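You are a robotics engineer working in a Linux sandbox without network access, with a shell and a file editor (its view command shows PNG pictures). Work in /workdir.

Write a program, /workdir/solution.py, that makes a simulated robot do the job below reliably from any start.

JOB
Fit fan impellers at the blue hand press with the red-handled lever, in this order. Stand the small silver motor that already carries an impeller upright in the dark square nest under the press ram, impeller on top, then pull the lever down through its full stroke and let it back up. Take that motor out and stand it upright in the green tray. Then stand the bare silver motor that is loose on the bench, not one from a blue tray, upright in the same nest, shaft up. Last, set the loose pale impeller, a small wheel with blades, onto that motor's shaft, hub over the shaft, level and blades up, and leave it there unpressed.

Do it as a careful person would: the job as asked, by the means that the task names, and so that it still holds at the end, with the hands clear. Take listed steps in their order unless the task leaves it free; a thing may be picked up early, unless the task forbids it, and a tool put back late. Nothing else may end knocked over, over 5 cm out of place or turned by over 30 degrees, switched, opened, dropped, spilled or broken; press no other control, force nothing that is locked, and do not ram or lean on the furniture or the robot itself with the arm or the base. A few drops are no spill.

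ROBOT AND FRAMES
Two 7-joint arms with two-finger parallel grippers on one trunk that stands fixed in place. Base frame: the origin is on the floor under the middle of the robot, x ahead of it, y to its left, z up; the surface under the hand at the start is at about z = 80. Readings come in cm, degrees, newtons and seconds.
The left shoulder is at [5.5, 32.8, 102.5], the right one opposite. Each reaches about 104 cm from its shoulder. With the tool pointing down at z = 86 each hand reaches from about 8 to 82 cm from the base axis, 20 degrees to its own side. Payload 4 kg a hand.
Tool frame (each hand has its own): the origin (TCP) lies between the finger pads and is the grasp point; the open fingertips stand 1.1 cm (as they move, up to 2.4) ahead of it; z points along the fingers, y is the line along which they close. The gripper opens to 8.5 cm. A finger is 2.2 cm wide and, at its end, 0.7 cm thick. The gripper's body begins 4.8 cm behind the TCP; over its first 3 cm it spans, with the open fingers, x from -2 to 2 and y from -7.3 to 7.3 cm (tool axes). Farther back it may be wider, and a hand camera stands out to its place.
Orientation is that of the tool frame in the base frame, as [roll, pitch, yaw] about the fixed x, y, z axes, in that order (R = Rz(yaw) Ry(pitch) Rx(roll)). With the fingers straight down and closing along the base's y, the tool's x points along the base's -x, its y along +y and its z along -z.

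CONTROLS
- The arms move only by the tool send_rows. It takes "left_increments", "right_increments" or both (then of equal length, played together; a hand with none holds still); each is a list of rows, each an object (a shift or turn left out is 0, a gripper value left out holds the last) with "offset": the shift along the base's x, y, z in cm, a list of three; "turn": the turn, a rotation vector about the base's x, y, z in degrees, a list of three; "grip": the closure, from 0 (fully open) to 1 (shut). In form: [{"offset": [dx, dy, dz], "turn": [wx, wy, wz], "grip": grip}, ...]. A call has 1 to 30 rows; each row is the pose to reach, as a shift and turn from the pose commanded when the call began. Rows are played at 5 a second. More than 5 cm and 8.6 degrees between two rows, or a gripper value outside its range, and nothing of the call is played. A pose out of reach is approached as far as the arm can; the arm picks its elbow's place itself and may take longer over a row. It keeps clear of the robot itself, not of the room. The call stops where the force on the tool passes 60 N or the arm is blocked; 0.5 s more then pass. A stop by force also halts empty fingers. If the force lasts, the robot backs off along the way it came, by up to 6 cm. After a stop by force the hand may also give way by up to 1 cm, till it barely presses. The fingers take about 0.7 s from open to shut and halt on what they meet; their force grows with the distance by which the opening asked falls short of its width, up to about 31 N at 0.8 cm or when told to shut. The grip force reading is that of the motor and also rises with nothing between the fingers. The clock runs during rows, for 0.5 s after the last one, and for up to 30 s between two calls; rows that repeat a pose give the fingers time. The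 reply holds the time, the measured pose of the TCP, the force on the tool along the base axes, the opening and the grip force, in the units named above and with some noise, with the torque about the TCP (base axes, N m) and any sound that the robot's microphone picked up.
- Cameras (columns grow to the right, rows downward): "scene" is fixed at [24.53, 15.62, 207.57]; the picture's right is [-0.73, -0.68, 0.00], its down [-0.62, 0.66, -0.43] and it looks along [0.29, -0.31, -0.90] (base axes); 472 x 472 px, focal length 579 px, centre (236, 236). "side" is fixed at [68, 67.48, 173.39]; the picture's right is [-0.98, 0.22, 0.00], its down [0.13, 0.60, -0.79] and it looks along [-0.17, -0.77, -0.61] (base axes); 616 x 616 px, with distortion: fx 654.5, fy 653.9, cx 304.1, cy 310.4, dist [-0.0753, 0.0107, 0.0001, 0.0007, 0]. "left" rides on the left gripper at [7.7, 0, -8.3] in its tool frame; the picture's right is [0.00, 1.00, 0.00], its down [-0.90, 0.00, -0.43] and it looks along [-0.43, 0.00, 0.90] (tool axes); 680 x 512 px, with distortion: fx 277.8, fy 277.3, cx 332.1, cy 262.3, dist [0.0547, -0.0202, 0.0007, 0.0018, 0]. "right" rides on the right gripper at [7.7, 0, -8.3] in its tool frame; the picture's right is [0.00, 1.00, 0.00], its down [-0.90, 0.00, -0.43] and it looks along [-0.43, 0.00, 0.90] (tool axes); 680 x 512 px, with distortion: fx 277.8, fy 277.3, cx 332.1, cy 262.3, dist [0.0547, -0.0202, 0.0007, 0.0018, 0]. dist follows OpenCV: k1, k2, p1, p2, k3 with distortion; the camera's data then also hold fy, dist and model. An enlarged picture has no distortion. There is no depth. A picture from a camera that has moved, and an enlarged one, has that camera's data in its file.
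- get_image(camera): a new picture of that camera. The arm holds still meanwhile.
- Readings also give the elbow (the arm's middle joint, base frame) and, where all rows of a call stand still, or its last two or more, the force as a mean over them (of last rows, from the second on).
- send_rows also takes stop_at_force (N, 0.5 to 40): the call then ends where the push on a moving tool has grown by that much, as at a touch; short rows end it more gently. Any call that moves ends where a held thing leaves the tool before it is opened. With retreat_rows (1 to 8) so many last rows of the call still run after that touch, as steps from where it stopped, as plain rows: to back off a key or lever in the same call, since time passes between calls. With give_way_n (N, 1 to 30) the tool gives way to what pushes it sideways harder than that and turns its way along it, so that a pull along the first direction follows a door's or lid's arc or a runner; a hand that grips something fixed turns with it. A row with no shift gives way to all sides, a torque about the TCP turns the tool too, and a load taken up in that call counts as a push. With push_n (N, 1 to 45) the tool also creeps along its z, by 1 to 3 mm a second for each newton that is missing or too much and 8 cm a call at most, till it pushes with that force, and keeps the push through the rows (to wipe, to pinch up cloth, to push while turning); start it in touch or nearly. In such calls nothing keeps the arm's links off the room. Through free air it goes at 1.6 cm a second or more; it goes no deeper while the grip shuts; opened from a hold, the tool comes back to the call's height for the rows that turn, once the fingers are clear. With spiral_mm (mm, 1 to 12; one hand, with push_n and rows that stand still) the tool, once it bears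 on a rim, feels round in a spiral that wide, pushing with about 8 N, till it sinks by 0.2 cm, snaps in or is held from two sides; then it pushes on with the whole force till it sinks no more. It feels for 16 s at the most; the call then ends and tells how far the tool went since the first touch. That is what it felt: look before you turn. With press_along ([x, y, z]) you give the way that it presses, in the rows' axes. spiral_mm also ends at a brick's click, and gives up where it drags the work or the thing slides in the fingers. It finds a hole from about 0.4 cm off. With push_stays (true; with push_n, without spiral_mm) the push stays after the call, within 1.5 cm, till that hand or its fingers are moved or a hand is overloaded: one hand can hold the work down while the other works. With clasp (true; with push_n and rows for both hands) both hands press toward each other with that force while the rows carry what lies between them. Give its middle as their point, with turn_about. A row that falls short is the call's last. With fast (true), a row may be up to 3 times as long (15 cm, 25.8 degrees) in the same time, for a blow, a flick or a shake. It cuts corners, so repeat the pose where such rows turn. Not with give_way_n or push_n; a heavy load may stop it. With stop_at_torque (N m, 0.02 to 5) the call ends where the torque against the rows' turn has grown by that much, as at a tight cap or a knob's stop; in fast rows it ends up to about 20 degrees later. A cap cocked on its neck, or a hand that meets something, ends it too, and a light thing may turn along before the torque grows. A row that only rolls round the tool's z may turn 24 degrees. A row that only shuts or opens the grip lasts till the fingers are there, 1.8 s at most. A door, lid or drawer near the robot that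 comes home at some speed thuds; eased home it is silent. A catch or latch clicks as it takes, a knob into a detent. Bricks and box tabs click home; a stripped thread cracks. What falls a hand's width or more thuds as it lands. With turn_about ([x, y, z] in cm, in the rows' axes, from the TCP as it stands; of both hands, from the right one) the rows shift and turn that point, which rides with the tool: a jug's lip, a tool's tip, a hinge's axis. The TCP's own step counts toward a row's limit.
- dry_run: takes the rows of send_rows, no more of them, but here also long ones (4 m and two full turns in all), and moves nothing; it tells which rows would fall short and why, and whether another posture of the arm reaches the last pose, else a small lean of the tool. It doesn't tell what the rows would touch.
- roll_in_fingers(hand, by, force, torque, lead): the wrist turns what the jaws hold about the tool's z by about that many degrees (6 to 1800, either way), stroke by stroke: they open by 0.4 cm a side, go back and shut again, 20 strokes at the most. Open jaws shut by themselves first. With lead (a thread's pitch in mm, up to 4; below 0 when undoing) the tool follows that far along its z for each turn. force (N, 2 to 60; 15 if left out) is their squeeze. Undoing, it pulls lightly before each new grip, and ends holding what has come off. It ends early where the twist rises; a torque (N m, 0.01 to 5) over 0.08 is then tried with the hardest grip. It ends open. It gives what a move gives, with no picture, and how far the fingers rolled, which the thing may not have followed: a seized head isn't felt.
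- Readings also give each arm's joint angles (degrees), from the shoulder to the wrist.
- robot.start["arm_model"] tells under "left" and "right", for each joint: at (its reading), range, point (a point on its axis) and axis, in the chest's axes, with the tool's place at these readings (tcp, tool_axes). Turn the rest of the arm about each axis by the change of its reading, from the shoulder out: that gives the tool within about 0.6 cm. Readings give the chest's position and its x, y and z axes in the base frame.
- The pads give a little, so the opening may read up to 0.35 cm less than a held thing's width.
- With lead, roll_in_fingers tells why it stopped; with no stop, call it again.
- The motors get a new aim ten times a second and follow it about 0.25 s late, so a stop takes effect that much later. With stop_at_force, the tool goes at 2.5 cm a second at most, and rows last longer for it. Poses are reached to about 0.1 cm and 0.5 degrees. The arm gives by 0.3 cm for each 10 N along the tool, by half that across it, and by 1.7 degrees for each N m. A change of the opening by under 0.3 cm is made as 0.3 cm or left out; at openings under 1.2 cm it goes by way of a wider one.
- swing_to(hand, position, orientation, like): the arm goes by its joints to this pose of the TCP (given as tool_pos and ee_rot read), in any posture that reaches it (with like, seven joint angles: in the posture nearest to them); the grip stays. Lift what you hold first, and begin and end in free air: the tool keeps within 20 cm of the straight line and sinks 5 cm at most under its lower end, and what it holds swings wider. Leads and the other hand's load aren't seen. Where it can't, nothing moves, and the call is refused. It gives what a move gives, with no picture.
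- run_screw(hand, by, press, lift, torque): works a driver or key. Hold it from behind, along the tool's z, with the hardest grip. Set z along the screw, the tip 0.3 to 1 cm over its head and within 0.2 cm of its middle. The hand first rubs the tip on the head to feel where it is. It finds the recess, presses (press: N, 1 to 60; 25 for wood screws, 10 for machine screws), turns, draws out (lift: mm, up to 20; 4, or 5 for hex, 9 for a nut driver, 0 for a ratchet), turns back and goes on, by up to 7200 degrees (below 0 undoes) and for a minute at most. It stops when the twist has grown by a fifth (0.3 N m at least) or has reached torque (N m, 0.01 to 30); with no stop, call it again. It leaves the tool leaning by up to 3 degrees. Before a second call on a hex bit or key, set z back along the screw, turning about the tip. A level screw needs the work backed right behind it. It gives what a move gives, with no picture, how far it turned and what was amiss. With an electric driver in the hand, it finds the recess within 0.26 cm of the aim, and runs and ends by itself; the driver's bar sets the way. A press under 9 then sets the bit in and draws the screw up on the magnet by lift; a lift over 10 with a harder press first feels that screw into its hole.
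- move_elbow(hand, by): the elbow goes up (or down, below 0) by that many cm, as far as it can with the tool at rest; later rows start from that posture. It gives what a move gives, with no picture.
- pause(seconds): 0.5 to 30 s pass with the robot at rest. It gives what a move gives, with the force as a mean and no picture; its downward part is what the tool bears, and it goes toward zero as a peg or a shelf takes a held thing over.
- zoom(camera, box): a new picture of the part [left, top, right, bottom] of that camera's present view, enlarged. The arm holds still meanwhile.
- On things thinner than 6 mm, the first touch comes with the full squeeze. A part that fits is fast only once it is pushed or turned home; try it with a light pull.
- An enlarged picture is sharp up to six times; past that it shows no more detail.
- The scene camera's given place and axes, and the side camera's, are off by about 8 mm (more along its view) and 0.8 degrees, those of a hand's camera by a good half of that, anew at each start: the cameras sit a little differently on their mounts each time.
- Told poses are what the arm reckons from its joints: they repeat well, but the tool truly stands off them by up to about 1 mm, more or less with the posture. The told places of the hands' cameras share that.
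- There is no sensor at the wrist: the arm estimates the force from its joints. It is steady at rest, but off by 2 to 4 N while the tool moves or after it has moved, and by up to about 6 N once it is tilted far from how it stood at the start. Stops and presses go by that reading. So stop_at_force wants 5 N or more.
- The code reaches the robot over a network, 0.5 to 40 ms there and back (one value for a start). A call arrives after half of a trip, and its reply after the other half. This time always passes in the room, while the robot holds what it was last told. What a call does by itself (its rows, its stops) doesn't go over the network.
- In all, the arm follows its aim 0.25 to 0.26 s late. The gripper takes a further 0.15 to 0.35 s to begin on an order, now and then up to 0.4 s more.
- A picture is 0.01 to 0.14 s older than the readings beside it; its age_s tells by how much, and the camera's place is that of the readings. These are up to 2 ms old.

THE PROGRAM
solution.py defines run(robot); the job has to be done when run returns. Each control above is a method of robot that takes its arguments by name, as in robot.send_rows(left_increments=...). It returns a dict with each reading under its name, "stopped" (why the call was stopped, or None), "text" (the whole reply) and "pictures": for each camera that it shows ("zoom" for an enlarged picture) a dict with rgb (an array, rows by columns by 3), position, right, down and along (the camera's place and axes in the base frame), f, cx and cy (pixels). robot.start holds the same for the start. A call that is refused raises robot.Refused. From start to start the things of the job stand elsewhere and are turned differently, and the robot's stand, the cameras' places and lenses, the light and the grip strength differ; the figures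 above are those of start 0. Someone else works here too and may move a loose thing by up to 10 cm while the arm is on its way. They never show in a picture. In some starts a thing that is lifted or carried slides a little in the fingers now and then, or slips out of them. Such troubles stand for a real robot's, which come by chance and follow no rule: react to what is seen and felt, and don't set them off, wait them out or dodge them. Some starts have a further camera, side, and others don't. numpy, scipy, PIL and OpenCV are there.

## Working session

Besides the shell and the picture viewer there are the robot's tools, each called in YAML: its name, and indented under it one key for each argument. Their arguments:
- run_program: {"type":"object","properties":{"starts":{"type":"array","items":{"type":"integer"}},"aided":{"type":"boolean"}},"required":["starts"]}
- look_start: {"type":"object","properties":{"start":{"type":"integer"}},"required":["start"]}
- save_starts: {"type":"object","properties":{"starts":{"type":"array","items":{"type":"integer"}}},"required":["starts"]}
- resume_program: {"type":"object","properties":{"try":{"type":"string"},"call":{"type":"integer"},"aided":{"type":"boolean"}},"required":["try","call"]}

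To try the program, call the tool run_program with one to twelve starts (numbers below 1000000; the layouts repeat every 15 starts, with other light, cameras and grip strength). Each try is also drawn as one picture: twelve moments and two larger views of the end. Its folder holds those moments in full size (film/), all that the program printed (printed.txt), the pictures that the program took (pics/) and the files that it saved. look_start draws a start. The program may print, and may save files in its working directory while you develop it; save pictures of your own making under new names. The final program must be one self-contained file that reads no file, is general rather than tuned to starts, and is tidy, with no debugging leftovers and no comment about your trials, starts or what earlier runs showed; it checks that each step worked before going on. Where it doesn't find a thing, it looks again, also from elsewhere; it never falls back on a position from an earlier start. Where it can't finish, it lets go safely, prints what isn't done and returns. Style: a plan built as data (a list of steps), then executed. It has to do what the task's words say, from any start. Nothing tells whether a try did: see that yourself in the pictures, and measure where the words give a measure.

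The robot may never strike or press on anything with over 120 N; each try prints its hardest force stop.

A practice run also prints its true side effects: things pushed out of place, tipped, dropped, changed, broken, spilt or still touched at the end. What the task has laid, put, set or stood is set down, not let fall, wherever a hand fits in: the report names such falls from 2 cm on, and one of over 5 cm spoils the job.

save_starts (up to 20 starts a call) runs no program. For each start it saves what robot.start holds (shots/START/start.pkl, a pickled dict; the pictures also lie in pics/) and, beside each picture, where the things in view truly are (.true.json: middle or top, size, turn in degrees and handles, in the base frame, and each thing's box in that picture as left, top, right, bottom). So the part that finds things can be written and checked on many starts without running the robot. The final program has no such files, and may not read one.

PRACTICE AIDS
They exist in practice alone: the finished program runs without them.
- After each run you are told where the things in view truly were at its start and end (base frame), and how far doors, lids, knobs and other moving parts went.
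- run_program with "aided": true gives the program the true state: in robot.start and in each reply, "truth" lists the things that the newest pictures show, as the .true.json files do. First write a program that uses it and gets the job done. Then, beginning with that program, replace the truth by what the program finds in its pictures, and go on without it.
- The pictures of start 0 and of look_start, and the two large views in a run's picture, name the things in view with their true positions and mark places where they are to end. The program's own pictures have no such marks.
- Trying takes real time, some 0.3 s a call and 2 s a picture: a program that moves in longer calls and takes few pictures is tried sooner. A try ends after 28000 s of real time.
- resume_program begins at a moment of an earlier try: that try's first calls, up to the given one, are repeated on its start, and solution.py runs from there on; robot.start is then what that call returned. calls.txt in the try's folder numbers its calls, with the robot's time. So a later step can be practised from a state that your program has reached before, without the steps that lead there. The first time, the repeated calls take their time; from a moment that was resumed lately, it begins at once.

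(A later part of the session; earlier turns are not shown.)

```bash
cd /workdir && cat src/p3c_scene.py
```

```text
# ---------------------------------------------------------------------------------------- the scene

BENCH_LEVEL = 80.0  # about; it is measured at the press
POOR_FIT = 0.68  # as a part of a good one


@dataclass
class Load:
    """The part in the hand, with its pose in the tool's frame."""
    kind: Kind
    grip: Grip
    pose: Pose


def best_place(scores, height):
    cell = np.unravel_index(scores.argmax(), MAP_SHAPE)
    return MAP_POINTS[cell] + height * UP, cell


class Scene:
    """What is known of the bench, and the looks of the hand's camera that keep it up to date."""

    def __init__(self, robot, arm):
        self.robot, self.arm = robot, arm
        self.lens = robot.start["pictures"][arm.side]
        self.mounting = self.press = self.tray = self.former_tray = self.bench = self.clutter = None
        self.loose = [FITTED, WHEEL, BARE]  # the parts that are not in the hand
        self.parts = {}  # poses of those whose place is known
        self.load = None
        self.lost_at = None  # where a part last left the fingers

    @property
    def level(self):
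        return BENCH_LEVEL if self.press is None else self.press.at[2] - NEST_HEIGHT

    # Pictures

    def calibrate(self):
        """Find how the camera truly sits on the hand, from where it shows the finger pads."""
        self.arm.settle()
        width, height = np.shape(self.lens["rgb"])[1::-1]
        box = [0.19 * width, 0.53 * height, 0.81 * width, height]
        data = self.robot.zoom(camera=self.arm.side, box=box)["pictures"]["zoom"]
        told = Pose(np.array(data["position"]),
                    Rotation.from_matrix(np.column_stack([data["right"], data["down"], data["along"]])).as_matrix())
        pictures, pads, random = [Picture(data, told)], pad_model(self.arm.opening), np.random.default_rng(0)
        best = self.arm.pose, 0.0
        for attempt in range(600):
            middle, spread = (best[0].at, 0.3) if attempt % 2 else (self.arm.position, 0.6)
            guess = Pose(middle + spread * random.normal(size=3), self.arm.axes)
            best = max(best, fit(pads, guess, pictures, [0.6] * 6, 0.5), key=share_of)
            if attempt > 60 and share_of(best) > 0.68:
                self.mounting = fit(pads, best[0], pictures, [0.6] * 6, 0.1)[0].relative(told)
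                return

    def picture(self, around=None, radius=4.0):
        """A new picture, or an enlarged one round a point; None if that point is out of view."""
        self.arm.settle()
        camera, hand = self.arm.pose.carry(self.mounting), [(gripper_model(self.arm.opening), self.arm.pose)]
        if around is None:
            return Picture(self.robot.get_image(camera=self.arm.side)["pictures"][self.arm.side], camera, hand)
        view = Picture(self.lens, camera)
        pixels = view.project(around + ring(radius, 0, 12) @ camera.axes.T)
        if not view.inside(view.project(around)):
            return None
        box = np.clip([pixels.min(0), pixels.max(0)], 0, view.size).ravel().tolist()
        return Picture(self.robot.zoom(camera=self.arm.side, box=box)["pictures"]["zoom"], camera, hand)

    def things(self, without=None):
        """The known things as models and poses, to tell what they hide."""
        known = [(PRESS_MODEL, self.press), (TRAY_MODEL, self.tray)]
        held = [(self.load.kind, self.arm.pose.carry(self.load.pose))] if self.load else []
        known += [(looks(kind).bulk, pose) for kind, pose in [*self.parts.items(), *held] if kind != without]
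        return [(model, pose) for model, pose in known if pose is not None and model is not without]

    def in_view(self, picture, points, without):
        """The pixels of those points that a picture shows."""
        return picture.project(points[picture.shows(points, picture.hand + self.things(without))])

    # The press, the tray and the rest of the bench

    def find_press(self, pictures):
        scores, yaws = match(pictures, "blue", self.level + NEST_HEIGHT + PLATE[4], PRESS_PATTERN, spaced(-40, 40, 8))
        at, cell = best_place(scores, self.level + NEST_HEIGHT)
        if scores[cell] > 0.6:
            pose = standing(at, yaws[cell])
            for reach, rise in ((1.2, 0), (0.5, 0.7 * (len(pictures) > 1))):
                pose, share = fit(PRESS_MODEL, pose, pictures, [1, 1, rise, 0, 0, 4], reach, self.things(PRESS_MODEL))
            log("press", scores[cell], share, pose.at, pose.yaw)
            if share > 0.25:
                self.press = pose

    def find_tray(self, pictures):
        scores, yaws = match(pictures, "tray", self.level + 2.5, TRAY_PATTERN, spaced(0, 175, 5))
        at, cell = best_place(scores, self.level)
        pose, share = self.fit_tray(standing(at, yaws[cell]), pictures)
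        log("tray", scores[cell], share, pose.at, pose.yaw)
        self.former_tray = self.tray or self.former_tray
        self.tray = pose if scores[cell] > 0.5 and share > 0.3 else None

    def fit_tray(self, guess, pictures):
        return fit(TRAY_MODEL, guess, pictures, [0.7, 0.7, 0, 0, 0, 3], 0.8, self.things(TRAY_MODEL))

    def check_tray(self, picture):
        """Search for the tray anew if the picture shows a good part of its place, but not its edges there."""
        x, y = TRAY_HALF - TRAY_WALL
        rim = np.vstack([grid(spaced(-x, x, 1), [-y, y], [TRAY_HEIGHT]),
                         grid([-x, x], spaced(-y, y, 1), [TRAY_HEIGHT])])
        if self.tray is not None and len(self.in_view(picture, self.tray.place(rim), TRAY_MODEL)) > len(rim) / 5:
            pose, share = self.fit_tray(self.tray, [picture])
            log("tray check", share, np.linalg.norm(pose.at - self.tray.at), len(self.in_view(picture, self.tray.place(rim), TRAY_MODEL)))
            if share < 0.24 or np.linalg.norm(pose.at - self.tray.at) > 1.3:
                log("tray gone")
                self.find_tray([picture])

    def map_bench(self, pictures):
        """Map the bench's top, a bluer green than the floor, and whatever unknown stands on it."""
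        views = [each.chart(np.dstack([each.colours["green"], each.colours["green"] * each.colours["blueness"],
                                       np.ones_like(each.past_hand)])
                            * (each.past_hand * each.uncovered(self.things()))[..., None], self.level)
                 for each in pictures]
        green, blueness, seen = np.moveaxis(sum(views), -1, 0)
        blueness = blueness / np.maximum(green, 0.1)
        mat = (green > 0.5) & (blueness > np.median(blueness[green > 0.5]) - 0.04)
        outline = np.vstack([MAP_POINTS[ndimage.binary_opening(mat, disc(1.5))], self.press.place(rectangle(*PLATE))])
        self.bench = draw(np.zeros(MAP_SHAPE, np.uint8), outline, 1) > 0
        self.clutter = ndimage.binary_opening(self.bench & (seen > 0.8) & (green < 0.4), disc(1.0))

    def ground(self, kind, points):
        """The height of what a part would rest on at these places."""
        x, y, _ = np.moveaxis(self.press.local(points), -1, 0)
        heights = np.full(x.shape, self.level)
        if self.tray is not None:
            heights[np.all(np.abs(self.tray.local(points)[..., :2]) < TRAY_HALF, -1)] += TRAY_FLOOR
        heights[(x > PLATE[0]) & (x < PLATE[1]) & (np.abs(y) < PLATE[3])] = self.press.at[2] + PLATE[4]
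        on_rim = kind.fallen or kind is WHEEL
        heights[np.maximum(np.abs(x), np.abs(y)) < NEST_HALF] = self.press.at[2] + NEST_RIM * on_rim
        if kind is WHEEL and BARE in self.parts:
            tip = self.parts[BARE].place([0, 0, SHAFT_TIP])
            heights[np.linalg.norm((points - tip)[..., :2], axis=-1) < 1.0] = tip[2]
        return heights

    # The parts

    def form(self, kind):
        """What a loose part was last seen as: itself, or fallen over."""
        return next(each for each in self.loose if each.upright is kind.upright)

    def fit_part(self, kind, starts, picture, freedom):
        """An upright part's pose, fitted from the best of these starts, and how well (1 is good); None if poorly."""
        look, others = looks(kind), self.things(kind)
        pose, share = max((fit(look.model, start, [picture], freedom, 0.6, others) for start in starts), key=share_of)
        if share < POOR_FIT * look.good:
            log("no fit", kind.name, starts[0].at)
            return None, 0.0
        pose, share = fit(look.model, pose, [picture], freedom, 0.15, others)
        pose = pose.carry(standing(-look.seat.at))
        log(kind.name, round(share, 2), pose.at, pose.yaw, pose.lean)
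        return pose, share / look.good

    def measure(self, kind, guess, freedom=(0.6, 0.6, 0.6, 3, 3, 10)):
        """Fit an upright part in an enlarged picture of where it is thought to be."""
        picture = self.picture(guess.place(looks(kind).height * UP))
        return self.fit_part(kind, looks(kind).starts(guess), picture, freedom) if picture else (None, 0.0)

    def measure_held(self):
        """Fit the part in the fingers, where it may have slid and tipped between the pads."""
        kind, last, freedom = self.load.kind, self.arm.pose.carry(self.load.pose), [0.5, 0.5, 0.5, 6, 6, 10]
        look, ahead = looks(kind), standing(self.arm.position, self.arm.yaw)
        picture = self.picture(last.place(look.height * UP), 4.5)
        best = self.fit_part(kind, look.starts(last), picture, freedom)
        if share_of(best) < 1:
            pivot = ahead.place([self.load.grip.back, 0, 0])
            tips = [turn(lean * ahead.axes[:, 1]) for lean in spaced(-40, 60, 10)]
            tipped = [Pose(pivot + tip @ (last.at - pivot), tip @ last.axes) for tip in tips]
            starts = [start for pose in tipped for start in look.starts(pose)]
            shifts = grid(spaced(-2.4, 2.4, 0.15), [-0.2, 0, 0.2], spaced(-2.4, 0.3, 0.3)) @ ahead.axes.T
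            starts = overlays(look.model, starts, shifts, picture, self.things(kind), 6)
            best = max(best, self.fit_part(kind, starts, picture, freedom), key=share_of)
        return best

    def fit_fallen(self, kind, middle, rises, picture):
        """The best pose of a part that lies about there, any way round, with its axis at one of these rises."""
        part, look, others = kind.upright, looks(kind), self.things()
        turns = [turn(yaw * UP) @ Fallen(part, rise).rest.axes for rise in rises for yaw in spaced(0, 350, 10)]
        starts = overlays(look.model, [Pose(middle - axes @ part.middle, axes) for axes in turns],
                          grid(spaced(-3, 3, 0.2), spaced(-3, 3, 0.2), [0]), picture, others, 8 + len(rises))
        starts = [start.carry(standing([0, 0, 0], spin)) for start in starts for spin in look.spins]
        poses = [fit(look.model, start, [picture], [0.6, 0.6, 0.6, 8, 8, 10], 0.6, others)[0] for start in starts]
        shares = [cover(look.model, pose, picture, others, np.zeros((1, 3)))[0] for pose in poses]
        return max(zip(poses, shares), key=share_of)

    def measure_fallen(self, kind, guess):
        """The form, pose and rating of a fallen part; next to another thing, it may lean at any angle."""
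        part, look = kind.upright, looks(kind)
        middle = guess.place(look.height * UP)
        picture = self.picture(middle, 7.0)
        if picture is None:
            return kind, None, 0.0
        neighbours = np.vstack([pose.place(model.points) for model, pose in self.things()])
        propped = np.linalg.norm(neighbours - middle, axis=1).min() < 6
        pose, share = self.fit_fallen(kind, middle, [kind.rise], picture)
        if propped and (share < look.good or abs(90 - pose.lean - kind.rise) > 10):
            rises = spaced(-90 if part is WHEEL else -30, 75, 15)
            pose, share = max((pose, share), self.fit_fallen(kind, middle, rises, picture), key=share_of)
        rise, (x, y, _) = 90 - pose.lean, pose.axes[:, 2]
        log("fallen", part.name, round(share, 2), pose.place(part.middle), np.degrees(np.arctan2(y, x)), rise)
        if rise > 80:
            return part, pose, (share / look.good) ** 2
        usual = [each for each in (*part.repose, kind.rise) if abs(each - rise) < (6 if propped else 10)]
        form = Fallen(part, usual[0] if usual else round(rise))
        pose = standing(pose.place(part.middle) - looks(form).height * UP, np.degrees(np.arctan2(y, x)))
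        return form, pose, (share / look.good) ** 2 if usual or propped else 0.0

    def above_ground(self, kind, pose):
        face = looks(kind).height * UP
        return (pose.place(face) - face)[2] - self.ground(kind, pose.at[None])[0]

    def plausible(self, kind, pose):
        """Whether a part can rest at that height; a fallen one may lie across an edge."""
        above = self.above_ground(kind, pose)
        return pose.at[2] > self.level - 1.5 and above < 4 if kind.fallen else abs(above) < 1.5

    def grounded(self, kind, pose):
        """The pose moved along the line of sight onto what the part rests on, if it is near enough for that."""
        face, above = looks(kind).height * UP, self.above_ground(kind, pose)
        if abs(above) > (0.4 if kind.fallen else 0.8) or pose.lean > 5:
            return pose
        sight = pose.place(face) - self.arm.pose.place(self.mounting.at)
        return standing(pose.place(face) - face - above * sight / sight[2], pose.yaw)

    def candidates(self, kind, picture):
        """Where a picture may show a part: on the bench, on the press or on the bare motor; best first."""
        look, ground, found = looks(kind), self.ground(kind, MAP_POINTS), []
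        known = [(looks(each).bulk, pose) for each, pose in self.parts.items() if (each, kind) != (BARE, WHEEL)]
        likely = 0 if self.lost_at is None else np.exp(-np.sum((MAP_POINTS - self.lost_at)[..., :2] ** 2, -1) / 12 ** 2)
        within = True if self.bench is None else (cv2.dilate(np.uint8(self.bench), disc(2)) > 0) | (ground > self.level)
        for level in self.level + np.array([0.1, NEST_HEIGHT - 0.2, NEST_HEIGHT + SHAFT_TIP]):
            here = (np.abs(ground - level) < 0.8) & within
            if here.any():
                scores = match([picture], "pale", level + look.height, look.pattern, others=known)[0]
                scores = ((scores + 0.15 * likely) * here).astype(np.float32)
                peaks = (scores > 0.62) & (scores == cv2.dilate(scores, disc(3)))
                found += zip(scores[peaks], MAP_POINTS[peaks] + level * UP)
        for _, at in sorted(found, key=lambda each: -each[0])[:3]:
            log("candidate", kind.name, _, at)
            yield kind, standing(at)

    def search(self, kind, picture):
        """Measure a part where it was; failing that, look for it all over a picture, upright or fallen."""
        last = [(kind, self.parts.pop(kind))] if kind in self.parts else []
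        forms = [kind.upright] + [Fallen(kind.upright, rise) for rise in kind.upright.repose if self.bench is not None]
        best = POOR_FIT, kind, None
        for form, guess in chain(last, *(self.candidates(form, picture) for form in forms)):
            form, pose, rating = self.measure_fallen(form, guess) if form.fallen else (form, *self.measure(form, guess))
            if rating > best[0] and self.plausible(form, pose):
                best = rating, form, self.grounded(form, pose)
                if rating > 1:
                    break
        _, form, pose = best
        if pose is not None:
            self.loose[self.loose.index(kind)], self.parts[form] = form, pose
            log("   snapped", form.name, pose.at)

    def vacated(self, kind, pose, picture):
        """Whether the picture shows bare bench or tray where the part should be."""
        pixels = self.in_view(picture, pose.place(ring(looks(kind).radius, looks(kind).height, 16)), kind)
        return len(pixels) >= 12 and picture.sample(picture.colours["green"], pixels[None]).mean() > 0.6

    def look(self, closely=None):
        """Take a picture: measure one part, forget what has left its place and search for what is missing."""
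        picture = self.picture()
        if self.press is None:
            self.find_press([picture])
        if self.press is not None:
            for kind, pose in list(self.parts.items()):
                if kind != closely and self.vacated(kind, pose, picture):
                    log("gone", kind.name)
                    del self.parts[kind]
            for kind in sorted(self.loose, key=lambda each: each != closely):
                if kind == closely or kind not in self.parts:
                    self.search(kind, picture)
        return picture
```

```bash
cd /workdir && cat src/p0_head.py src/p1_arm.py; cat mkm.sh; cat dev/harness*.py 2>/dev/null | head -120; ls dev
```

```text
"""Fit fan impellers at the hand press.

PLAN, at the end of this file, lists the steps; run() carries them out, and tries a step again
after a new look where its check fails. The left arm does the work with its fingers nearly level,
so that the hand fits under the press head; the right arm stands aside. Things are found by colour
in the pictures of the hand's camera and then measured by fitting their edges.

Lengths are in cm, angles in degrees and forces in N, in the base frame unless another is named.
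"""
from collections.abc import Callable
from contextlib import suppress
from dataclasses import dataclass, replace
from functools import cache, cached_property
from itertools import chain, product

import cv2
import numpy as np
from scipy import ndimage, optimize, spatial
from scipy.spatial.transform import Rotation

UP = np.array([0.0, 0.0, 1.0])


class Trouble(Exception):
    """Something did not go as planned; the step may be tried again after a new look."""


class FellShort(Trouble):
    """The arm did not get to a pose."""


class NoWay(Trouble):
    """A part cannot be taken where it stands in a way that suits its place."""


def unit(vector):
    return vector / np.linalg.norm(vector, axis=-1, keepdims=True)


def turn(vector):
    """Rotation matrix of a rotation vector."""
    return Rotation.from_rotvec(vector, degrees=True).as_matrix()


def turn_between(first, second):
    """Rotation vector that takes the first set of axes to the second."""
    return Rotation.from_matrix(second @ first.T).as_rotvec(degrees=True)


def heading(yaw):
    return np.array([np.cos(np.radians(yaw)), np.sin(np.radians(yaw)), 0.0])


def pointing(yaw, tilt):
    """The direction that is raised by tilt from straight down, toward the heading."""
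    yaw, tilt = np.broadcast_arrays(np.radians(yaw), np.radians(tilt))
    return np.stack([np.sin(tilt) * np.cos(yaw), np.sin(tilt) * np.sin(yaw), -np.cos(tilt)], -1)


def tool_axes(yaw, tilt):
    """The tool's axes with the fingers pointing that way and the camera on top."""
    x, z = pointing(yaw, tilt + 90), pointing(yaw, tilt)
    return np.column_stack([x, np.cross(z, x), z])


def spaced(low, high, step):
    """Even steps of at most that size, both ends included."""
    return np.linspace(low, high, int(np.ceil(abs(high - low) / step - 1e-9)) + 1)


def grid(*axes):
    """Every combination of the values, one to a row."""
    return np.stack(np.meshgrid(*axes, indexing="ij"), -1).reshape(-1, len(axes)).astype(float)


def ring(radius, height, count):
    angle = np.linspace(0, 2 * np.pi, count, endpoint=False)
    return np.column_stack([radius * np.cos(angle), radius * np.sin(angle), np.full(count, height)])


def turned(profile, sides):
    """Corners of a round solid, from its (radius, height) pairs."""
    return np.vstack([ring(radius, height, sides) for radius, height in profile])


@dataclass
class Pose:
    """Where a thing is: its origin (a part's foot, the nest's floor, under the tray's middle) and axes."""
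    at: np.ndarray
    axes: np.ndarray

    def place(self, points):
        return self.at + np.asarray(points, float) @ self.axes.T

    def local(self, points):
        return (points - self.at) @ self.axes

    def carry(self, other):
        """The pose that is given in this one's frame."""
        return Pose(self.place(other.at), self.axes @ other.axes)

    def relative(self, other):
        """The other pose in this one's frame."""
        return Pose(self.local(other.at), self.axes.T @ other.axes)

    @property
    def yaw(self):
        return np.degrees(np.arctan2(self.axes[1, 0], self.axes[0, 0]))

    @property
    def lean(self):
        return np.degrees(np.arccos(np.clip(self.axes[2, 2], -1, 1)))


def standing(at, yaw=0.0):
    return Pose(np.array(at, float), turn(yaw * UP))


# ------------------------------------------------------------------------------------------ the arm

FULL_OPENING = 8.5
STEEP = 45  # a hand tilted by less than this works from above
UPPER_ARM, FOREARM, WRIST_TO_TCP = 42.1, 31.4, 31.0


class Arm:
    """One arm: moves that are checked against the readings, and its kinematics."""

    def __init__(self, robot, side):
        self.robot, self.side, self.reply = robot, side, robot.start
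        model = robot.start["arm_model"][side]
        chest, origin = np.array(robot.start["chest axes"]).T, np.array(robot.start["chest position"])
        self.model_angles, self.limits = np.array(model["at"]), np.array(model["range"])
        self.model_points = np.array(model["point"]) @ chest.T + origin
        self.model_axes = unit(np.array(model["axis"]) @ chest.T)
        self.model_tool = chest @ model["tcp"] + origin, chest @ np.array(model["tool_axes"]).T
        self.shoulder = self.model_points[1]

    def reading(self, name):
        return np.array(self.reply[f"{self.side}_{name}"], float)

    @property
    def position(self):
        return self.reading("tool_pos")

    @property
    def axes(self):
        return Rotation.from_euler("xyz", self.reading("ee_rot"), degrees=True).as_matrix()

    @property
    def pose(self):
        return Pose(self.position, self.axes)

    @property
    def yaw(self):
        """The hand's heading, counted from the direction in which the arm reaches out."""
        closing, line = self.axes[:, 1], self.position - self.shoulder
        outward = np.degrees(np.arctan2(line[1], line[0]))
        return outward + (np.degrees(np.arctan2(closing[0], -closing[1])) - outward + 180) % 360 - 180

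    @property
    def tilt(self):
        return np.degrees(np.arctan2(self.axes[2, 0], -self.axes[2, 2]))

    @property
    def opening(self):
        return float(self.reading("grip_width"))

    def forward(self, angles):
        """Position and axes of the tool at these joint angles."""
        axes, shift = np.eye(3), np.zeros(3)
        for point, axis, angle in zip(self.model_points, self.model_axes, angles - self.model_angles):
            joint = turn(axis * angle)
            shift, axes = shift + axes @ (point - joint @ point), axes @ joint
        return axes @ self.model_tool[0] + shift, axes @ self.model_tool[1]

    def posture(self, pose, tilt):
        """Joint angles for a pose, elbow on top; the wrist bends down for a steep hand, else up."""
        position, axes = pose[:3], tool_axes(pose[3], tilt)

        def error(angles):
            reached, reached_axes = self.forward(angles)
            return np.r_[reached - position, 0.5 * turn_between(reached_axes, axes), 0.1 * angles[2]]

        wrist = position - WRIST_TO_TCP * axes[:, 2] - self.shoulder
        guess = [-np.degrees(np.arctan2(wrist[1], wrist[0])), 40, 0, 100, 0, 60 if tilt < STEEP else -60, 0]
        result = optimize.least_squares(error, guess, bounds=(self.limits[:, 0] + 4, self.limits[:, 1] - 4))
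        if result.cost > 0.01:
            raise Trouble("no posture reaches the pose")
        return result.x

    def elbow_on_top(self, wrists):
        """The highest elbow for these wrist places, where all joints have the most room."""
        line = wrists - self.shoulder
        span = np.linalg.norm(line, axis=-1, keepdims=True)
        line = line / span
        along = (UPPER_ARM ** 2 - FOREARM ** 2 + span ** 2) / (2 * span)
        across = np.sqrt(np.maximum(UPPER_ARM ** 2 - along ** 2, 0))
        return self.shoulder + along * line + across * unit(UP - line[..., 2:] * line)

    def slack(self, positions, yaw, tilt):
        """About how many cm these tool poses keep from the arm's limits and from a straight wrist."""
        wrists = positions - WRIST_TO_TCP * pointing(yaw, tilt)
        line = wrists - self.shoulder
        span = np.linalg.norm(line, axis=-1)
        forearm = unit(wrists - self.elbow_on_top(wrists))
        bend = np.degrees(np.arccos(np.clip(np.sum(forearm * pointing(yaw, tilt), -1), -1, 1)))
        twist = np.abs(yaw - np.degrees(np.arctan2(line[..., 1], line[..., 0])))
        return np.minimum.reduce([span - 27, 70.5 - span, wrists[..., 0] - 19,
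                                  (bend - 13) / 2, (105 - bend) / 2, (140 - twist) / 4])

    def swing(self, angles):
        """Go along the straight line in joint space, in hops short enough to be predictable."""
        start = self.reading("joint angles")
        for part in spaced(0, 1, 36 / max(np.abs(angles - start).max(), 36))[1:]:
            like = start + part * (angles - start)
            position, axes = self.forward(like)
            orientation = Rotation.from_matrix(axes).as_euler("xyz", degrees=True)
            self.reply = self.robot.swing_to(hand=self.side, position=position.tolist(),
                                             orientation=orientation.tolist(), like=like.tolist())
            if self.reply["stopped"]:
                raise Trouble(f"the {self.side} arm was stopped: {self.reply['stopped']}")

    def raise_elbow(self):
        top = self.elbow_on_top(self.position - WRIST_TO_TCP * self.axes[:, 2])
        sunk = top[2] - self.reading("elbow")[2]
        if sunk > 3:
            self.reply = self.robot.move_elbow(hand=self.side, by=float(sunk - 0.5))

    def send(self, poses, origin=None, **options):
        """One call of rows; origin is the commanded pose, where a load bends the arm off it."""
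        position, axes = origin or (self.position, self.axes)
        rows = [{"offset": (p - position).tolist(), "turn": turn_between(axes, a).tolist()} for p, a in poses]
        self.reply = self.robot.send_rows(**{f"{self.side}_increments": rows}, **options)
        log(*[">> " + line[:150] for line in self.reply["text"].split("\n") if "heard" in line or "out of reach" in line])
        return self.reply["stopped"]

    def follow(self, waypoints, step):
        """Go through the waypoints in free air, at most step cm to a row."""
        poses = [(self.position, self.axes)]
        for position, axes in waypoints:
            last, last_axes = poses[-1]
            rotation = turn_between(last_axes, axes)
            rows = max(np.linalg.norm(position - last) / step, np.linalg.norm(rotation) / min(3 * step, 7), 1)
            poses += [(last + t * (position - last), turn(t * rotation) @ last_axes)
                      for t in spaced(0, 1, 1 / rows)[1:]]
        for first in range(1, len(poses), 30):
            if first > 1:
                self.raise_elbow()
            part = poses[first:first + 30]
            if self.send(part):
                log("STOP", self.reply["stopped"], first, self.position, self.opening)
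                raise Trouble(f"the arm was stopped: {self.reply['stopped']}")
            if np.linalg.norm(self.position - part[-1][0]) > 0.7:
                raise FellShort("the arm fell short of its aim")

    def shift(self, offset, step=2.0):
        self.follow([(self.position + offset, self.axes)], step)

    def settle(self):
        self.reply = self.robot.pause(seconds=0.5)

    def feel_along(self, offset, force):
        """Creep by an offset, or until something pushes back; tells whether it did."""
        rows = [(self.position + part * offset, self.axes) for part in spaced(0, 1, 0.45 / np.linalg.norm(offset))[1:]]
        return bool(self.send(rows, stop_at_force=force))

    def lower_to_touch(self, depth, aside=0.0):
        """Sink slowly until the held thing bears on something; tells whether it did."""
        rows = [(self.position + aside - d * UP, self.axes) for d in spaced(0, depth, max(0.1, depth / 29))[1:]]
        return bool(self.send(rows, stop_at_force=5))

    def set_opening(self, width):
        rows = [{"grip": float(np.clip(1 - width / FULL_OPENING, 0, 1))}]
        self.reply = self.robot.send_rows(**{f"{self.side}_increments": rows})


echo "MISHAP_KINDS = $1" > /tmp/kinds.py; sh mk.sh "/tmp/kinds.py dev/mishap.py"; python -c "import solution"
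against.py
aided_run.py
aided_scene.py
base.py
c141.py
cover2.py
cover3.py
coverage.py
drops.pkl
drops.py
e1.py
e2.py
e3.py
e4.py
e5.py
e6.py
e7.py
e8.py
fallen_all.py
fallen_eval.py
flip_eval.py
held.py
k1.py
k2.py
log.py
mishap.py
mounts.pkl
near.py
odd.py
odd_dbg.py
pics.py
room_dbg.py
rows.pkl
shaft_stats.py
shape.py
shots.py
show.sh
slides.py
slip_stats.py
sub.py
sv.py
t_arm.py
t_lever.py
t_plan.py
tray_eval.py
traygrip.py
trouble.py
u.py
unused.py
vl.py
w1.py
w2.py
w3.py
w4.py
w5.py
w6.py
w7.py
w8.py
w9.py
why.py
x1.py
y1.py
y2.py
y3.py
y4.py
y5.py
y6.py
```

```bash
cd /workdir && sed -n 290,345p src/p5_job.py; cat dev/mishap.py; cat dev/against.py; cat dev/cover3.py
```

```text
        costs = (costs[:, None] + np.linalg.norm((starts[:, None] - spots) * [0.3, 0.3, 0, 0.12], axis=-1)
                 + self.rate(room, grip, grip.tool(spots), 1.0 if place.standoff else HOVER))
        for _ in range(5):
            if not np.isfinite(costs).any():
                break
            start, spot = np.unravel_index(costs.argmin(), costs.shape)
            if self.carrying_way(room, kind, grip, starts[start], spots[spot], place) is not None:
                return starts[start], spots[spot]
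            alike = np.abs(starts[:, 3] - starts[start, 3]) < 20, np.abs(spots[:, 3] - spots[spot, 3]) < 20
            costs[np.ix_(*alike)] = np.inf
        return None

    def choose(self, kind, place):
        """The grip, the direction to take the part from, and the spot to set it on."""
        room, part, press = Room(self.scene, without=kind), self.scene.parts[kind], self.scene.press
        under_ram = np.linalg.norm((part.at - press.at)[:2]) < 4
        yaws = press.yaw + spaced(-45, 45, 5) if under_ram else spaced(-180, 120, 5)
        for grip in kind.grips[place.grips]:
            takes = grip.tool(with_headings(part.at, yaws if grip.turn is None else [grip.approach(part.yaw)]))
            costs = self.rate(room, grip, takes, HOVER)
            found = np.isfinite(costs).any() and self.pair(kind, grip, takes, costs, place)
            if found and any(self.gliding_way(start, found[0] + [0, 0, HOVER, 0], (grip.tilt, grip.tilt), grip.opening)
                             is not None for start in (self.here, HOME)):
                return grip, found[0][3], found[1]
        raise NoWay(kind.name)

    def sits(self, kind, place):
        """Whether the part was last seen in its place, and did not just drop there."""
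        known = kind in self.scene.parts and not place.missing(self.scene)
        return known and kind is not self.dropped and place.holds(self.scene, self.scene.parts[kind])

    def approach(self, kind, place):
        """Hover over the part until what is seen there agrees with the plan; None if the plan is void."""
        scene = self.scene
        for count in range(6):
            if self.find(kind, place) != kind or place.final and self.sits(kind, place):
                return None
            grip, yaw, spot = self.choose(kind, place)
            parts, tray = dict(scene.parts), scene.tray
            self.travel(grip.tool(np.r_[parts[kind].at + HOVER * UP, yaw]), grip.tilt, grip.opening)
            picture = scene.look(closely=kind)
            if not count:
                scene.check_tray(picture)
            if len(scene.parts) < len(parts) or tray is not None and scene.tray is None:
                self.survey()
            elif scene.tray is tray and all(each in parts and np.linalg.norm(pose.at - parts[each].at) < 0.6
                                            for each, pose in scene.parts.items()):
                seen = yaw if grip.turn is None else grip.approach(scene.parts[kind].yaw)
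                if abs(seen - yaw) < 10:
                    return grip, seen, spot
        raise Trouble(f"the {kind.name} does not stay put")

    def take(self, kind, grip, yaw):
        """From hovering, sink round the part and close the fingers on it."""
        part = self.scene.parts[kind]
        position, axes = grip.tool(np.r_[part.at, yaw])[:3], tool_axes(yaw, grip.tilt)


# ---- practice harness: lets parts go in mid-carry, or knocks them over, to produce fallen parts
MISHAP = dict(kinds=MISHAP_KINDS, left=dict())
_follow = Job.follow


def _rng(job, name):
    return np.random.default_rng(int(np.asarray(job.robot.start["pictures"]["left"]["rgb"], np.int64).sum()) + len(name))


def _follow_and_lose(self, path, tilts, step):
    load = self.scene.load
    name = load and load.kind.name
    if load is None or name not in MISHAP["kinds"] or MISHAP["left"].get(name, 1) == 0:
        return _follow(self, path, tilts, step)
    MISHAP["left"][name] = 0
    rng = _rng(self, name)
    cut = int(len(path) * rng.uniform(*MISHAP["kinds"][name]))
    _follow(self, path[:max(cut, 3)], tilts, step)
    arm, room = self.arm, Room(self.scene)
    if load.kind is not WHEEL:
        for lift, tilt, roll in ((1.2, -42, 0), (2.0, 0, 42 * rng.choice([-1, 1]))):
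            axes = tool_axes(arm.yaw, arm.tilt + tilt) @ turn([0, 0, roll])
            cloud = hand_cloud(0, load.grip.opening) @ tool_axes(0, 0) @ (turn(-arm.yaw * UP) @ axes).T
            here = self.here + [0, 0, lift + MISHAP['kinds'].get('high', 0), 0]
            low, high = room.limits(np.array([here, here + np.r_[-3 * heading(arm.yaw) + 2 * UP, 0]]), cloud, 1.5)
            if low.max() + 0.5 < here[2] < high.min() - 3 and here[2] + cloud[:, 2].min() > self.scene.level + 0.7:
                start = arm.axes
                rotation = turn_between(start, axes)
                arm.follow([(here[:3], start), (here[:3], axes)], 1.0)
                arm.set_opening(load.grip.opening)
                arm.follow([(here[:3] - 3 * heading(here[3]) + 2 * UP, axes), (here[:3] - 3 * heading(here[3]) + 2 * UP, tool_axes(here[3], arm.tilt if tilt else load.grip.tilt))], 1.5)
                break
        else:
            arm.set_opening(load.grip.opening)
    else:
        arm.set_opening(6.8)
    log("MISHAP", name, self.here)
    raise Trouble("practice mishap")


Job.follow = _follow_and_lose
_put = Job.put


def _put_and_knock(self, kind, place):
    """Knock a motor over in the nest: a bare or fitted one once it is there, a pressed one before it is taken."""
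    name = "knock " + kind.name
    due = name in MISHAP["kinds"] and MISHAP["left"].get(name, 1)
    if not (due and kind is PRESSED):
        _put(self, kind, place)
    if due and (kind is PRESSED or isinstance(place, Nest)):
        MISHAP["left"][name] = 0
        arm, at, way = self.arm, self.scene.parts[kind].at, heading(_rng(self, name).uniform(*MISHAP["kinds"][name]))
        self.travel(Nest().viewpoint(self.scene), 70, 0)
        axes = arm.axes
        tip = at + (3.2 if kind is BARE else 5.0) * UP - 1.9 * axes[:, 2]
        reach = kind.bulk[-1][0] + 1.5
        arm.follow([(np.r_[(tip - reach * way)[:2], arm.position[2]], axes), (tip - reach * way, axes)], 1.0)
        arm.feel_along((reach + 1.2) * way, 12)
        arm.shift(3 * UP)
        arm.set_opening(6)
        log("MISHAP", name, way)
        del self.scene.parts[kind]
        raise Trouble("practice mishap")


Job.put = _put_and_knock
_arm_follow = Arm.follow


def _arm_follow_and_lose(self, waypoints, step):
    """Open the fingers somewhere on the last approach to a place."""
    job = LOG.job
    load = job and job.scene.load
    name = load and "late " + load.kind.name
    if name in MISHAP["kinds"] and MISHAP["left"].get(name, 1) and len(waypoints) == 3 and step == 1.0:
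        MISHAP["left"][name] = 0
        part = _rng(job, name).uniform(*MISHAP["kinds"][name])
        first, second = waypoints[:2]
        goal = first[0] + part * (second[0] - first[0])
        _arm_follow(self, [first], step)
        count = int(np.linalg.norm(goal - self.position)) + 1
        rows = [{"offset": ((goal - self.position) * min(k / count, 1)).tolist()} for k in range(1, count + 1)]
        rows[max(count - 2, 0)]["grip"] = 1 - load.grip.opening / FULL_OPENING
        self.reply = self.robot.send_rows(left_increments=rows)
        log("MISHAP", name, part, job.here)
        raise Trouble("practice mishap")
    return _arm_follow(self, waypoints, step)


Arm.follow = _arm_follow_and_lose
_carry = Job.carry


def _carry_and_spill(self, place, spot=None):
    """Open the fingers, moving forward, over a chosen patch of the press."""
    kind, grip = self.scene.load.kind, self.scene.load.grip
    name = "edge " + kind.name
    if name not in MISHAP["kinds"] or not MISHAP["left"].get(name, 1) or not place.final:
        return _carry(self, place, spot)
    MISHAP["left"][name] = 0
    rng, room, press = _rng(self, name), Room(self.scene), self.scene.press
    cloud = np.vstack([hand_cloud(grip.tilt, grip.width, kind, grip), hand_cloud(grip.tilt, grip.opening)])
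    for _ in range(20):
        x0, x1, y0, y1, speed = MISHAP["kinds"][name]
        yaw = press.yaw + rng.uniform(-25, 15)
        end = grip.tool(np.r_[press.place([rng.uniform(x0, x1), rng.uniform(y0, y1), 0]), yaw])
        poses = end - np.outer(np.arange(6, -1, -1) * speed, np.r_[heading(yaw), 0])
        low, high = room.limits(poses, cloud, 0.6)
        poses[:, 2] = max(low.max() + 1.2, self.scene.level + grip.up + 2.5)
        if poses[0, 2] > high.min() - 1:
            continue
        path = route(self.arm, room, self.here, poses[0], cloud, grip.tilt, self.scene.level + grip.up + 2.5)
        if path is not None:
            _follow(self, np.vstack([self.here, path]), (grip.tilt, grip.tilt), 1.8)
            rows = [{"offset": (pose[:3] - poses[0, :3]).tolist()} for pose in poses[1:]]
            rows[2]["grip"] = 1 - grip.opening / FULL_OPENING
            self.arm.reply = self.robot.send_rows(left_increments=rows)
            log("MISHAP", name, press.local(end[:3] + grip.back * heading(yaw)))
            raise Trouble("practice mishap")
    return _carry(self, place, spot)


Job.carry = _carry_and_spill


_spots = Shaft.spots


def _spots_off(self, scene):
    """Falsify the shaft's place once."""
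    if "miss" in MISHAP["kinds"] and MISHAP["left"].get("miss", 1):
        MISHAP["left"]["miss"] = 0
        rng = _rng(LOG.job, "miss")
        off = rng.uniform(*MISHAP["kinds"]["miss"]) * heading(rng.uniform(0, 360))
        scene.parts[BARE] = Pose(scene.parts[BARE].at + off, scene.parts[BARE].axes)
        log("MISHAP miss", off)
    return _spots(self, scene)


Shaft.spots = _spots_off
_carry2 = Job.carry


def _carry_and_park(self, place, spot=None):
    """Leave the part against the nearest corner of the clutter."""
    kind, grip, scene = self.scene.load.kind, self.scene.load.grip, self.scene
    name = "park " + kind.name
    if name not in MISHAP["kinds"] or not MISHAP["left"].get(name, 1) or not place.final:
        return _carry2(self, place, spot)
    MISHAP["left"][name] = 0
    rng, room = _rng(self, name), Room(scene)
    gap = ndimage.distance_transform_edt(~scene.clutter) * CELL
    local = scene.press.local(MAP_POINTS + scene.level * UP)
    low, high = MISHAP["kinds"][name]
    feet = MAP_POINTS[(gap > low) & (gap < high) & (local[..., 0] < -4) & (local[..., 0] > -10) & (local[..., 1] > -32)]
    cloud = hand_cloud(grip.tilt, grip.width, kind, grip)
    for _ in range(40):
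        yaw = rng.uniform(-50, -15)
        end = grip.tool(np.r_[feet[rng.integers(len(feet))] + scene.level * UP, yaw])
        before = end + np.r_[2 * UP - 4 * heading(yaw), 0]
        path = route(self.arm, room, self.here, before, cloud, grip.tilt, before[2])
        if path is not None and room.clearance(end[None], hand_cloud(grip.tilt, 4.5), 2)[0] > 0:
            _follow(self, np.vstack([self.here, path, before]), (grip.tilt, grip.tilt), 1.8)
            self.arm.feel_along(4 * heading(yaw) - 1.5 * UP, 8)
            self.arm.lower_to_touch(1.5)
            self.arm.set_opening(4.5)
            log("MISHAP", name, end)
            raise Trouble("practice mishap")
    return _carry2(self, place, spot)


Job.carry = _carry_and_park
import sys; sys.path.insert(0,'/workdir/dev')
from near import *
def one(a):
    run,name,seed=a; job=base(run); sc=job.scene; kind=KINDS[name]; rng=np.random.default_rng(seed); up=kind.upright
    job.arm.reply=dict(job.arm.reply,left_tool_pos=list(S.HOME[:3]),left_ee_rot=list(S.Rotation.from_matrix(S.tool_axes(S.HOME[3],70)).as_euler('xyz',degrees=True)))
    sc.parts.pop(S.FITTED); sc.parts.pop(up,None)
    if up is S.WHEEL: sc.parts[S.BARE]=S.standing(sc.press.at)
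    dist=S.ndimage.distance_transform_edt(~sc.clutter)*S.CELL
    loc=sc.press.local(S.MAP_POINTS+80*S.UP); r=2.6 if up is S.WHEEL else 1.4
    ok=(dist>r)&(dist<r+2)&sc.bench&(loc[...,0]<-3)&(loc[...,0]>-12)&(loc[...,1]>-42)&(sc.ground(kind,S.MAP_POINTS)==sc.level)
    pts=S.MAP_POINTS[ok]
    room=S.Room(sc)
    for _ in range(100):
        at=pts[rng.integers(len(pts))]+sc.level*S.UP
        if (room.floor[tuple(np.array([S.cell_of(q) for q in at+S.ring(1.4,0,12)]).T)]<80).all(): break
    sc.parts[kind]=S.standing(at); place={S.PRESSED:S.Tray(),S.BARE:S.Nest(),S.WHEEL:S.Shaft(),S.FITTED:S.Nest()}[up]
    t=time.time()
    for n,p in enumerate((place,S.OpenBench(at))):
        try: g,y,s=job.choose(kind,p); return n,kind.grips.index(g),run,sc.press.local(at).round(1),time.time()-t
        except S.NoWay: pass
    return None,None,run,sc.press.local(at).round(1),time.time()-t
if __name__=='__main__':
    from collections import Counter
    for name in sys.argv[1:]:
        res=Pool(2).map(one,[(r,name,100*i+j) for i,r in enumerate(RUNS) for j in range(3)])
        print(name,Counter((r[0],r[1]) for r in res),'max time',round(max(r[-1] for r in res),1))
        print([ (r[2][-3:],r[3][:2].tolist()) for r in res if r[0] is None])
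import sys; sys.path.insert(0,'/workdir/dev')
from cover2 import *
def hard(run,n=4):
    job=base(run); sc=job.scene; out=[]; rng=np.random.default_rng(int(run[-3:]))
    for kind in (S.FITTED,S.PRESSED,S.BARE):
        others={k:v for k,v in base(run).scene.parts.items() if k not in (kind,S.FITTED)}
        sc.parts=dict(others); room=S.Room(sc); form=S.Fallen(kind,kind.repose[0])
        for zone in ('side','plate'):
            for _ in range(n):
                for _ in range(400):
                    yaw=rng.uniform(-180,180)
                    at=sc.press.place([rng.uniform(-6,5),rng.choice([-1,1])*rng.uniform(9,15),0] if zone=='side' else [rng.uniform(-5,4),rng.uniform(-7,7),0])
                    at[2]=sc.ground(form,at[None])[0]; pose=S.standing(at,yaw)
                    pts=pose.carry(form.rest).place(np.vstack([S.ring(r,z,12) for r,a_,b_ in kind.bulk for z in np.linspace(a_,b_,3)]))
                    cells=tuple(np.array([S.cell_of(x) for x in pts]).T)
                    if (room.floor[cells]<pts[:,2]+0.45).all() and sc.bench[S.cell_of(at)]:
                        out.append((run,kind.name,True,at,yaw,{k.name:(v.at,v.axes) for k,v in others.items()})); break
    return out
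if __name__=='__main__':
    f='/workdir/v/hard.pkl'
    if not os.path.exists(f): pickle.dump(sum(Pool(2).map(hard,RUNS),[]),open(f,'wb'))
    ss=pickle.load(open(f,'rb'))
    res=Pool(2).map(one,ss,chunksize=4); pickle.dump(list(zip(ss,res)),open('/workdir/v/cover3.pkl','wb'))
    for name in KINDS:
        for zone in (False,True):
            rs=[(s,r) for s,r in zip(ss,res) if s[1]==name and (s[3][2]>82)==zone]
            if rs: print(name,'plate' if zone else 'side',sum(r[0] is not None for s,r in rs),'/',len(rs),dict(Counter(r[1] for s,r in rs if r[0]==1)),'max t',round(max(r[2] for s,r in rs),1))
```

```bash
cd /workdir && cut -c1-220 runs/044_start167/log.txt | grep -v "^.*candidate" | tail -120
```

```text
315 pressed motor 0.67 [42.36 -9.64 80.16] 63.99 0.24
315    snapped pressed motor [42.35 -9.63 80.11]
338 pressed motor 0.65 [42.26 -9.56 80.07] 63.94 0.07
338    snapped pressed motor [42.26 -9.54 80.11]
338 tray check 0.50 0.34 86
344 TAKEN pressed motor 70 2.55 2.72
352 tray check 0.43 0.34 21
353 pressed motor 0.76 [52.69 -47.06 82.13] 72.67 0.26
355 pressed motor 0.76 [52.69 -47.14 80.99] 72.64 0.27
355   off [-0.01 -0.02 0.48]
359   touch [-0.02 -0.05 -0.08] [-1.90 3.50 -1.30]
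359 LETGO
365 pressed motor 0.67 [52.72 -47.17 80.44] -59.44 0.22
365    snapped pressed motor [52.69 -47.12 80.51]
365 tray check 0.39 0.06 19
365 DONE stand that motor in the green tray
379 no fit bare motor [64.55 -6.82 80.00]
380 bare motor 0.62 [64.99 -7.39 80.00] 1.30 0.23
380    snapped bare motor [64.95 -7.42 80.11]
380 draw back
396 TROUBLE Trouble('no free way for the hand') [46.94 -7.01 101.96 -44.70] -0.10 3.55 ['move:1667', '_put_and_knock:1938', 'put:1631', 'approach:1519', 'travel:1399', 'cross:1374']
421 bare motor 0.64 [65.01 -7.38 80.02] 0.31 0.25
421    snapped bare motor [64.98 -7.41 80.11]
426 TAKEN bare motor 70 5.95 0.32
428 STOP stopped in row 7 (left hand): the held thing left the tool; the commanded pose is now the measured one 1 [58.49 -9.67 88.65] 0.00
428 TROUBLE Trouble('the arm was stopped: stopped in row 7 (left hand): the held thing left the tool; the commanded pose is now the measured one') [58.49 -9.67 88.65 20.18] 70.20 0.00 ['move:1667', '_put_and_knock:1938',
428 LETGO
434 fallen bare motor 0.81 [68.51 -9.34 81.07] 7.51 2.84
438 fallen bare motor 0.39 [87.70 -24.16 81.69] -10.14 11.05
439 fallen bare motor 0.46 [76.78 28.90 80.52] 88.53 -1.17
439    snapped fallen bare motor [68.51 -9.34 79.67]
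458 fallen bare motor 0.76 [68.10 -9.26 81.66] 8.49 0.02
463 fallen bare motor 0.76 [68.09 -9.27 81.65] 8.56 0.03
468 fallen bare motor 0.63 [68.22 0.70 86.38] 179.68 0.22
473 fallen bare motor 0.28 [80.90 -22.04 82.45] -4.44 -4.07
473    snapped fallen bare motor [68.08 -9.26 80.11]
477 fallen bare motor 0.76 [68.10 -9.27 81.66] 8.64 0.31
482 no fit bare motor [67.50 -9.50 80.21]
483 fallen bare motor 0.75 [68.10 -9.26 81.68] 8.44 0.15
488 fallen bare motor 0.62 [68.21 0.18 87.32] 179.71 0.09
492 fallen bare motor 0.29 [81.04 -21.95 82.49] -179.21 -7.29
492    snapped fallen bare motor [68.09 -9.27 80.11]
498 TAKEN fallen bare motor 25 2.91 2.69
503 STOP stopped in row 20 (left hand): the held thing left the tool; the commanded pose is now the measured one 1 [52.00 2.54 85.58] 0.00
503 TROUBLE Trouble('the arm was stopped: stopped in row 20 (left hand): the held thing left the tool; the commanded pose is now the measured one') [52.00 2.54 85.58 38.54] 25.10 0.00 ['move:1667', '_put_and_knock:1938',
503 LETGO
509 fallen bare motor 0.77 [53.34 -0.98 81.73] 33.80 1.83
509    snapped fallen bare motor [53.36 -1.01 80.11]
530 fallen bare motor 0.78 [53.20 -0.99 81.69] 33.65 2.63
532 no fit bare motor [52.25 -1.00 80.21]
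533 fallen bare motor 0.80 [53.20 -0.99 81.69] 33.58 2.52
535 fallen bare motor 0.42 [89.18 -28.72 81.08] -78.20 -4.58
537 fallen bare motor 0.48 [55.77 -74.48 81.55] 4.55 2.90
537    snapped fallen bare motor [53.23 -1.03 80.11]
537 tray check 0.51 0.35 78
543 TAKEN fallen bare motor 66 2.11 5.29
547   off [0.03 -0.05 2.02]
553   touch [-0.00 -0.05 0.01] [-2.00 3.00 -1.30]
553 LETGO
559 fallen bare motor 0.80 [53.77 10.24 81.67] 30.88 2.01
561 fallen bare motor 0.82 [53.89 10.16 81.32] 31.61 4.63
563 fallen bare motor 0.40 [89.19 -30.07 81.04] -64.66 -8.96
564 fallen bare motor 0.51 [93.09 -9.96 80.84] -119.73 11.22
564    snapped fallen bare motor [53.85 10.21 80.11]
587 fallen bare motor 0.84 [53.96 10.29 81.43] 29.50 0.56
589 fallen bare motor 0.84 [53.96 10.29 81.43] 29.41 0.41
589    snapped fallen bare motor [54.02 10.32 80.11]
595 TAKEN fallen bare motor -26 2.85 2.64
604 bare motor 0.62 [45.01 4.33 81.19] 41.27 0.02
606 bare motor 0.65 [44.86 4.21 80.63] 42.30 0.09
606   off [0.01 0.00 0.52]
608   touch [-0.02 0.00 -0.04] [0.90 -0.20 -1.00]
608 LETGO
616 bare motor 0.67 [44.87 4.24 80.01] 39.24 0.18
616    snapped bare motor [44.84 4.20 80.11]
643 bare motor 0.65 [44.91 4.26 80.00] 37.79 0.13
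643    snapped bare motor [44.88 4.22 80.11]
649 TAKEN bare motor 70 2.75 2.72
656 MISHAP edge bare motor [-0.18 -10.17 2.75]
656 TROUBLE Trouble('practice mishap') [66.90 -6.93 87.01 -7.45] 69.90 5.41 ['move:1667', '_put_and_knock:1938', 'put:1636', '_carry_and_park:2038', '_carry_and_spill:2008']
656 LETGO
661 fallen bare motor 0.68 [61.41 -8.00 81.55] -158.90 0.11
666 fallen bare motor 0.55 [95.40 22.95 81.68] 96.93 3.69
667 fallen bare motor 0.33 [84.56 -23.56 80.95] -35.13 4.51
686 no fit bare motor [61.25 -5.50 80.21]
687 fallen bare motor 0.77 [61.22 -7.53 81.67] -159.34 1.68
692 fallen bare motor 0.29 [81.21 -21.83 82.16] -174.78 -0.55
694 fallen bare motor 0.45 [64.62 -24.23 81.62] -94.11 6.17
694    snapped fallen bare motor [61.30 -7.68 80.11]
702 tray 0.78 0.63 [50.14 -42.24 80.11] 77.62
706 draw back
722 fallen bare motor 0.81 [61.50 -8.02 81.65] -158.22 1.36
728 no fit bare motor [62.25 -8.50 80.21]
729 fallen bare motor 0.82 [61.51 -7.99 81.57] -158.60 0.51
729    snapped fallen bare motor [61.51 -7.96 80.11]
739 TAKEN fallen bare motor 0 2.28 0.00
739 TROUBLE Trouble('the fingers did not close on the fallen bare motor') [61.55 -7.96 82.39 -83.60] 0.30 0.00 ['move:1667', '_put_and_knock:1938', 'put:1635', 'take:1545']
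739 LETGO
741 draw back
747 TROUBLE clear Trouble('no free way for the hand') ['recover:1881', 'recover:1780', 'stand_clear:1765', 'cross:1374']
758 fallen bare motor 0.71 [68.75 -5.77 82.02] -178.11 0.82
762 fallen bare motor 0.68 [68.45 -5.39 82.41] -177.56 1.90
767 fallen bare motor 0.29 [82.12 -22.50 81.53] 166.36 4.84
767    snapped fallen bare motor [68.75 -5.77 80.62]
775 tray 0.78 0.62 [50.17 -42.23 80.11] 77.66
792 tray 0.78 0.63 [50.17 -42.26 80.11] 77.57
792 TROUBLE Trouble('no free way to take the fallen bare motor and set it down') [41.99 -22.00 108.03 -14.90] 36.10 8.52 ['move:1671']
797 no fit bare motor [69.25 -7.75 80.21]
798 fallen bare motor 0.87 [69.13 -6.60 81.79] -178.58 -0.24
798    snapped fallen bare motor [69.36 -6.49 80.11]
814 tray 0.78 0.64 [50.16 -42.27 80.11] 77.63
814 TROUBLE Trouble('no free way to take the fallen bare motor and set it down') [41.97 -21.98 108.03 -14.96] 36.20 8.52 ['move:1671']
819 no fit bare motor [69.25 -7.75 80.21]
820 fallen bare motor 0.87 [69.16 -6.66 81.79] -178.71 -0.13
820    snapped fallen bare motor [69.39 -6.55 80.11]
836 tray 0.78 0.64 [50.19 -42.25 80.11] 77.67
836 TROUBLE Trouble('no free way to take the fallen bare motor and set it down') [42.01 -22.00 107.98 -14.97] 35.90 8.52 ['move:1671']
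841 no fit bare motor [69.25 -7.75 80.21]
843 fallen bare motor 0.87 [69.18 -6.63 81.77] -178.69 -0.07
843    snapped fallen bare motor [69.39 -6.52 80.11]
```

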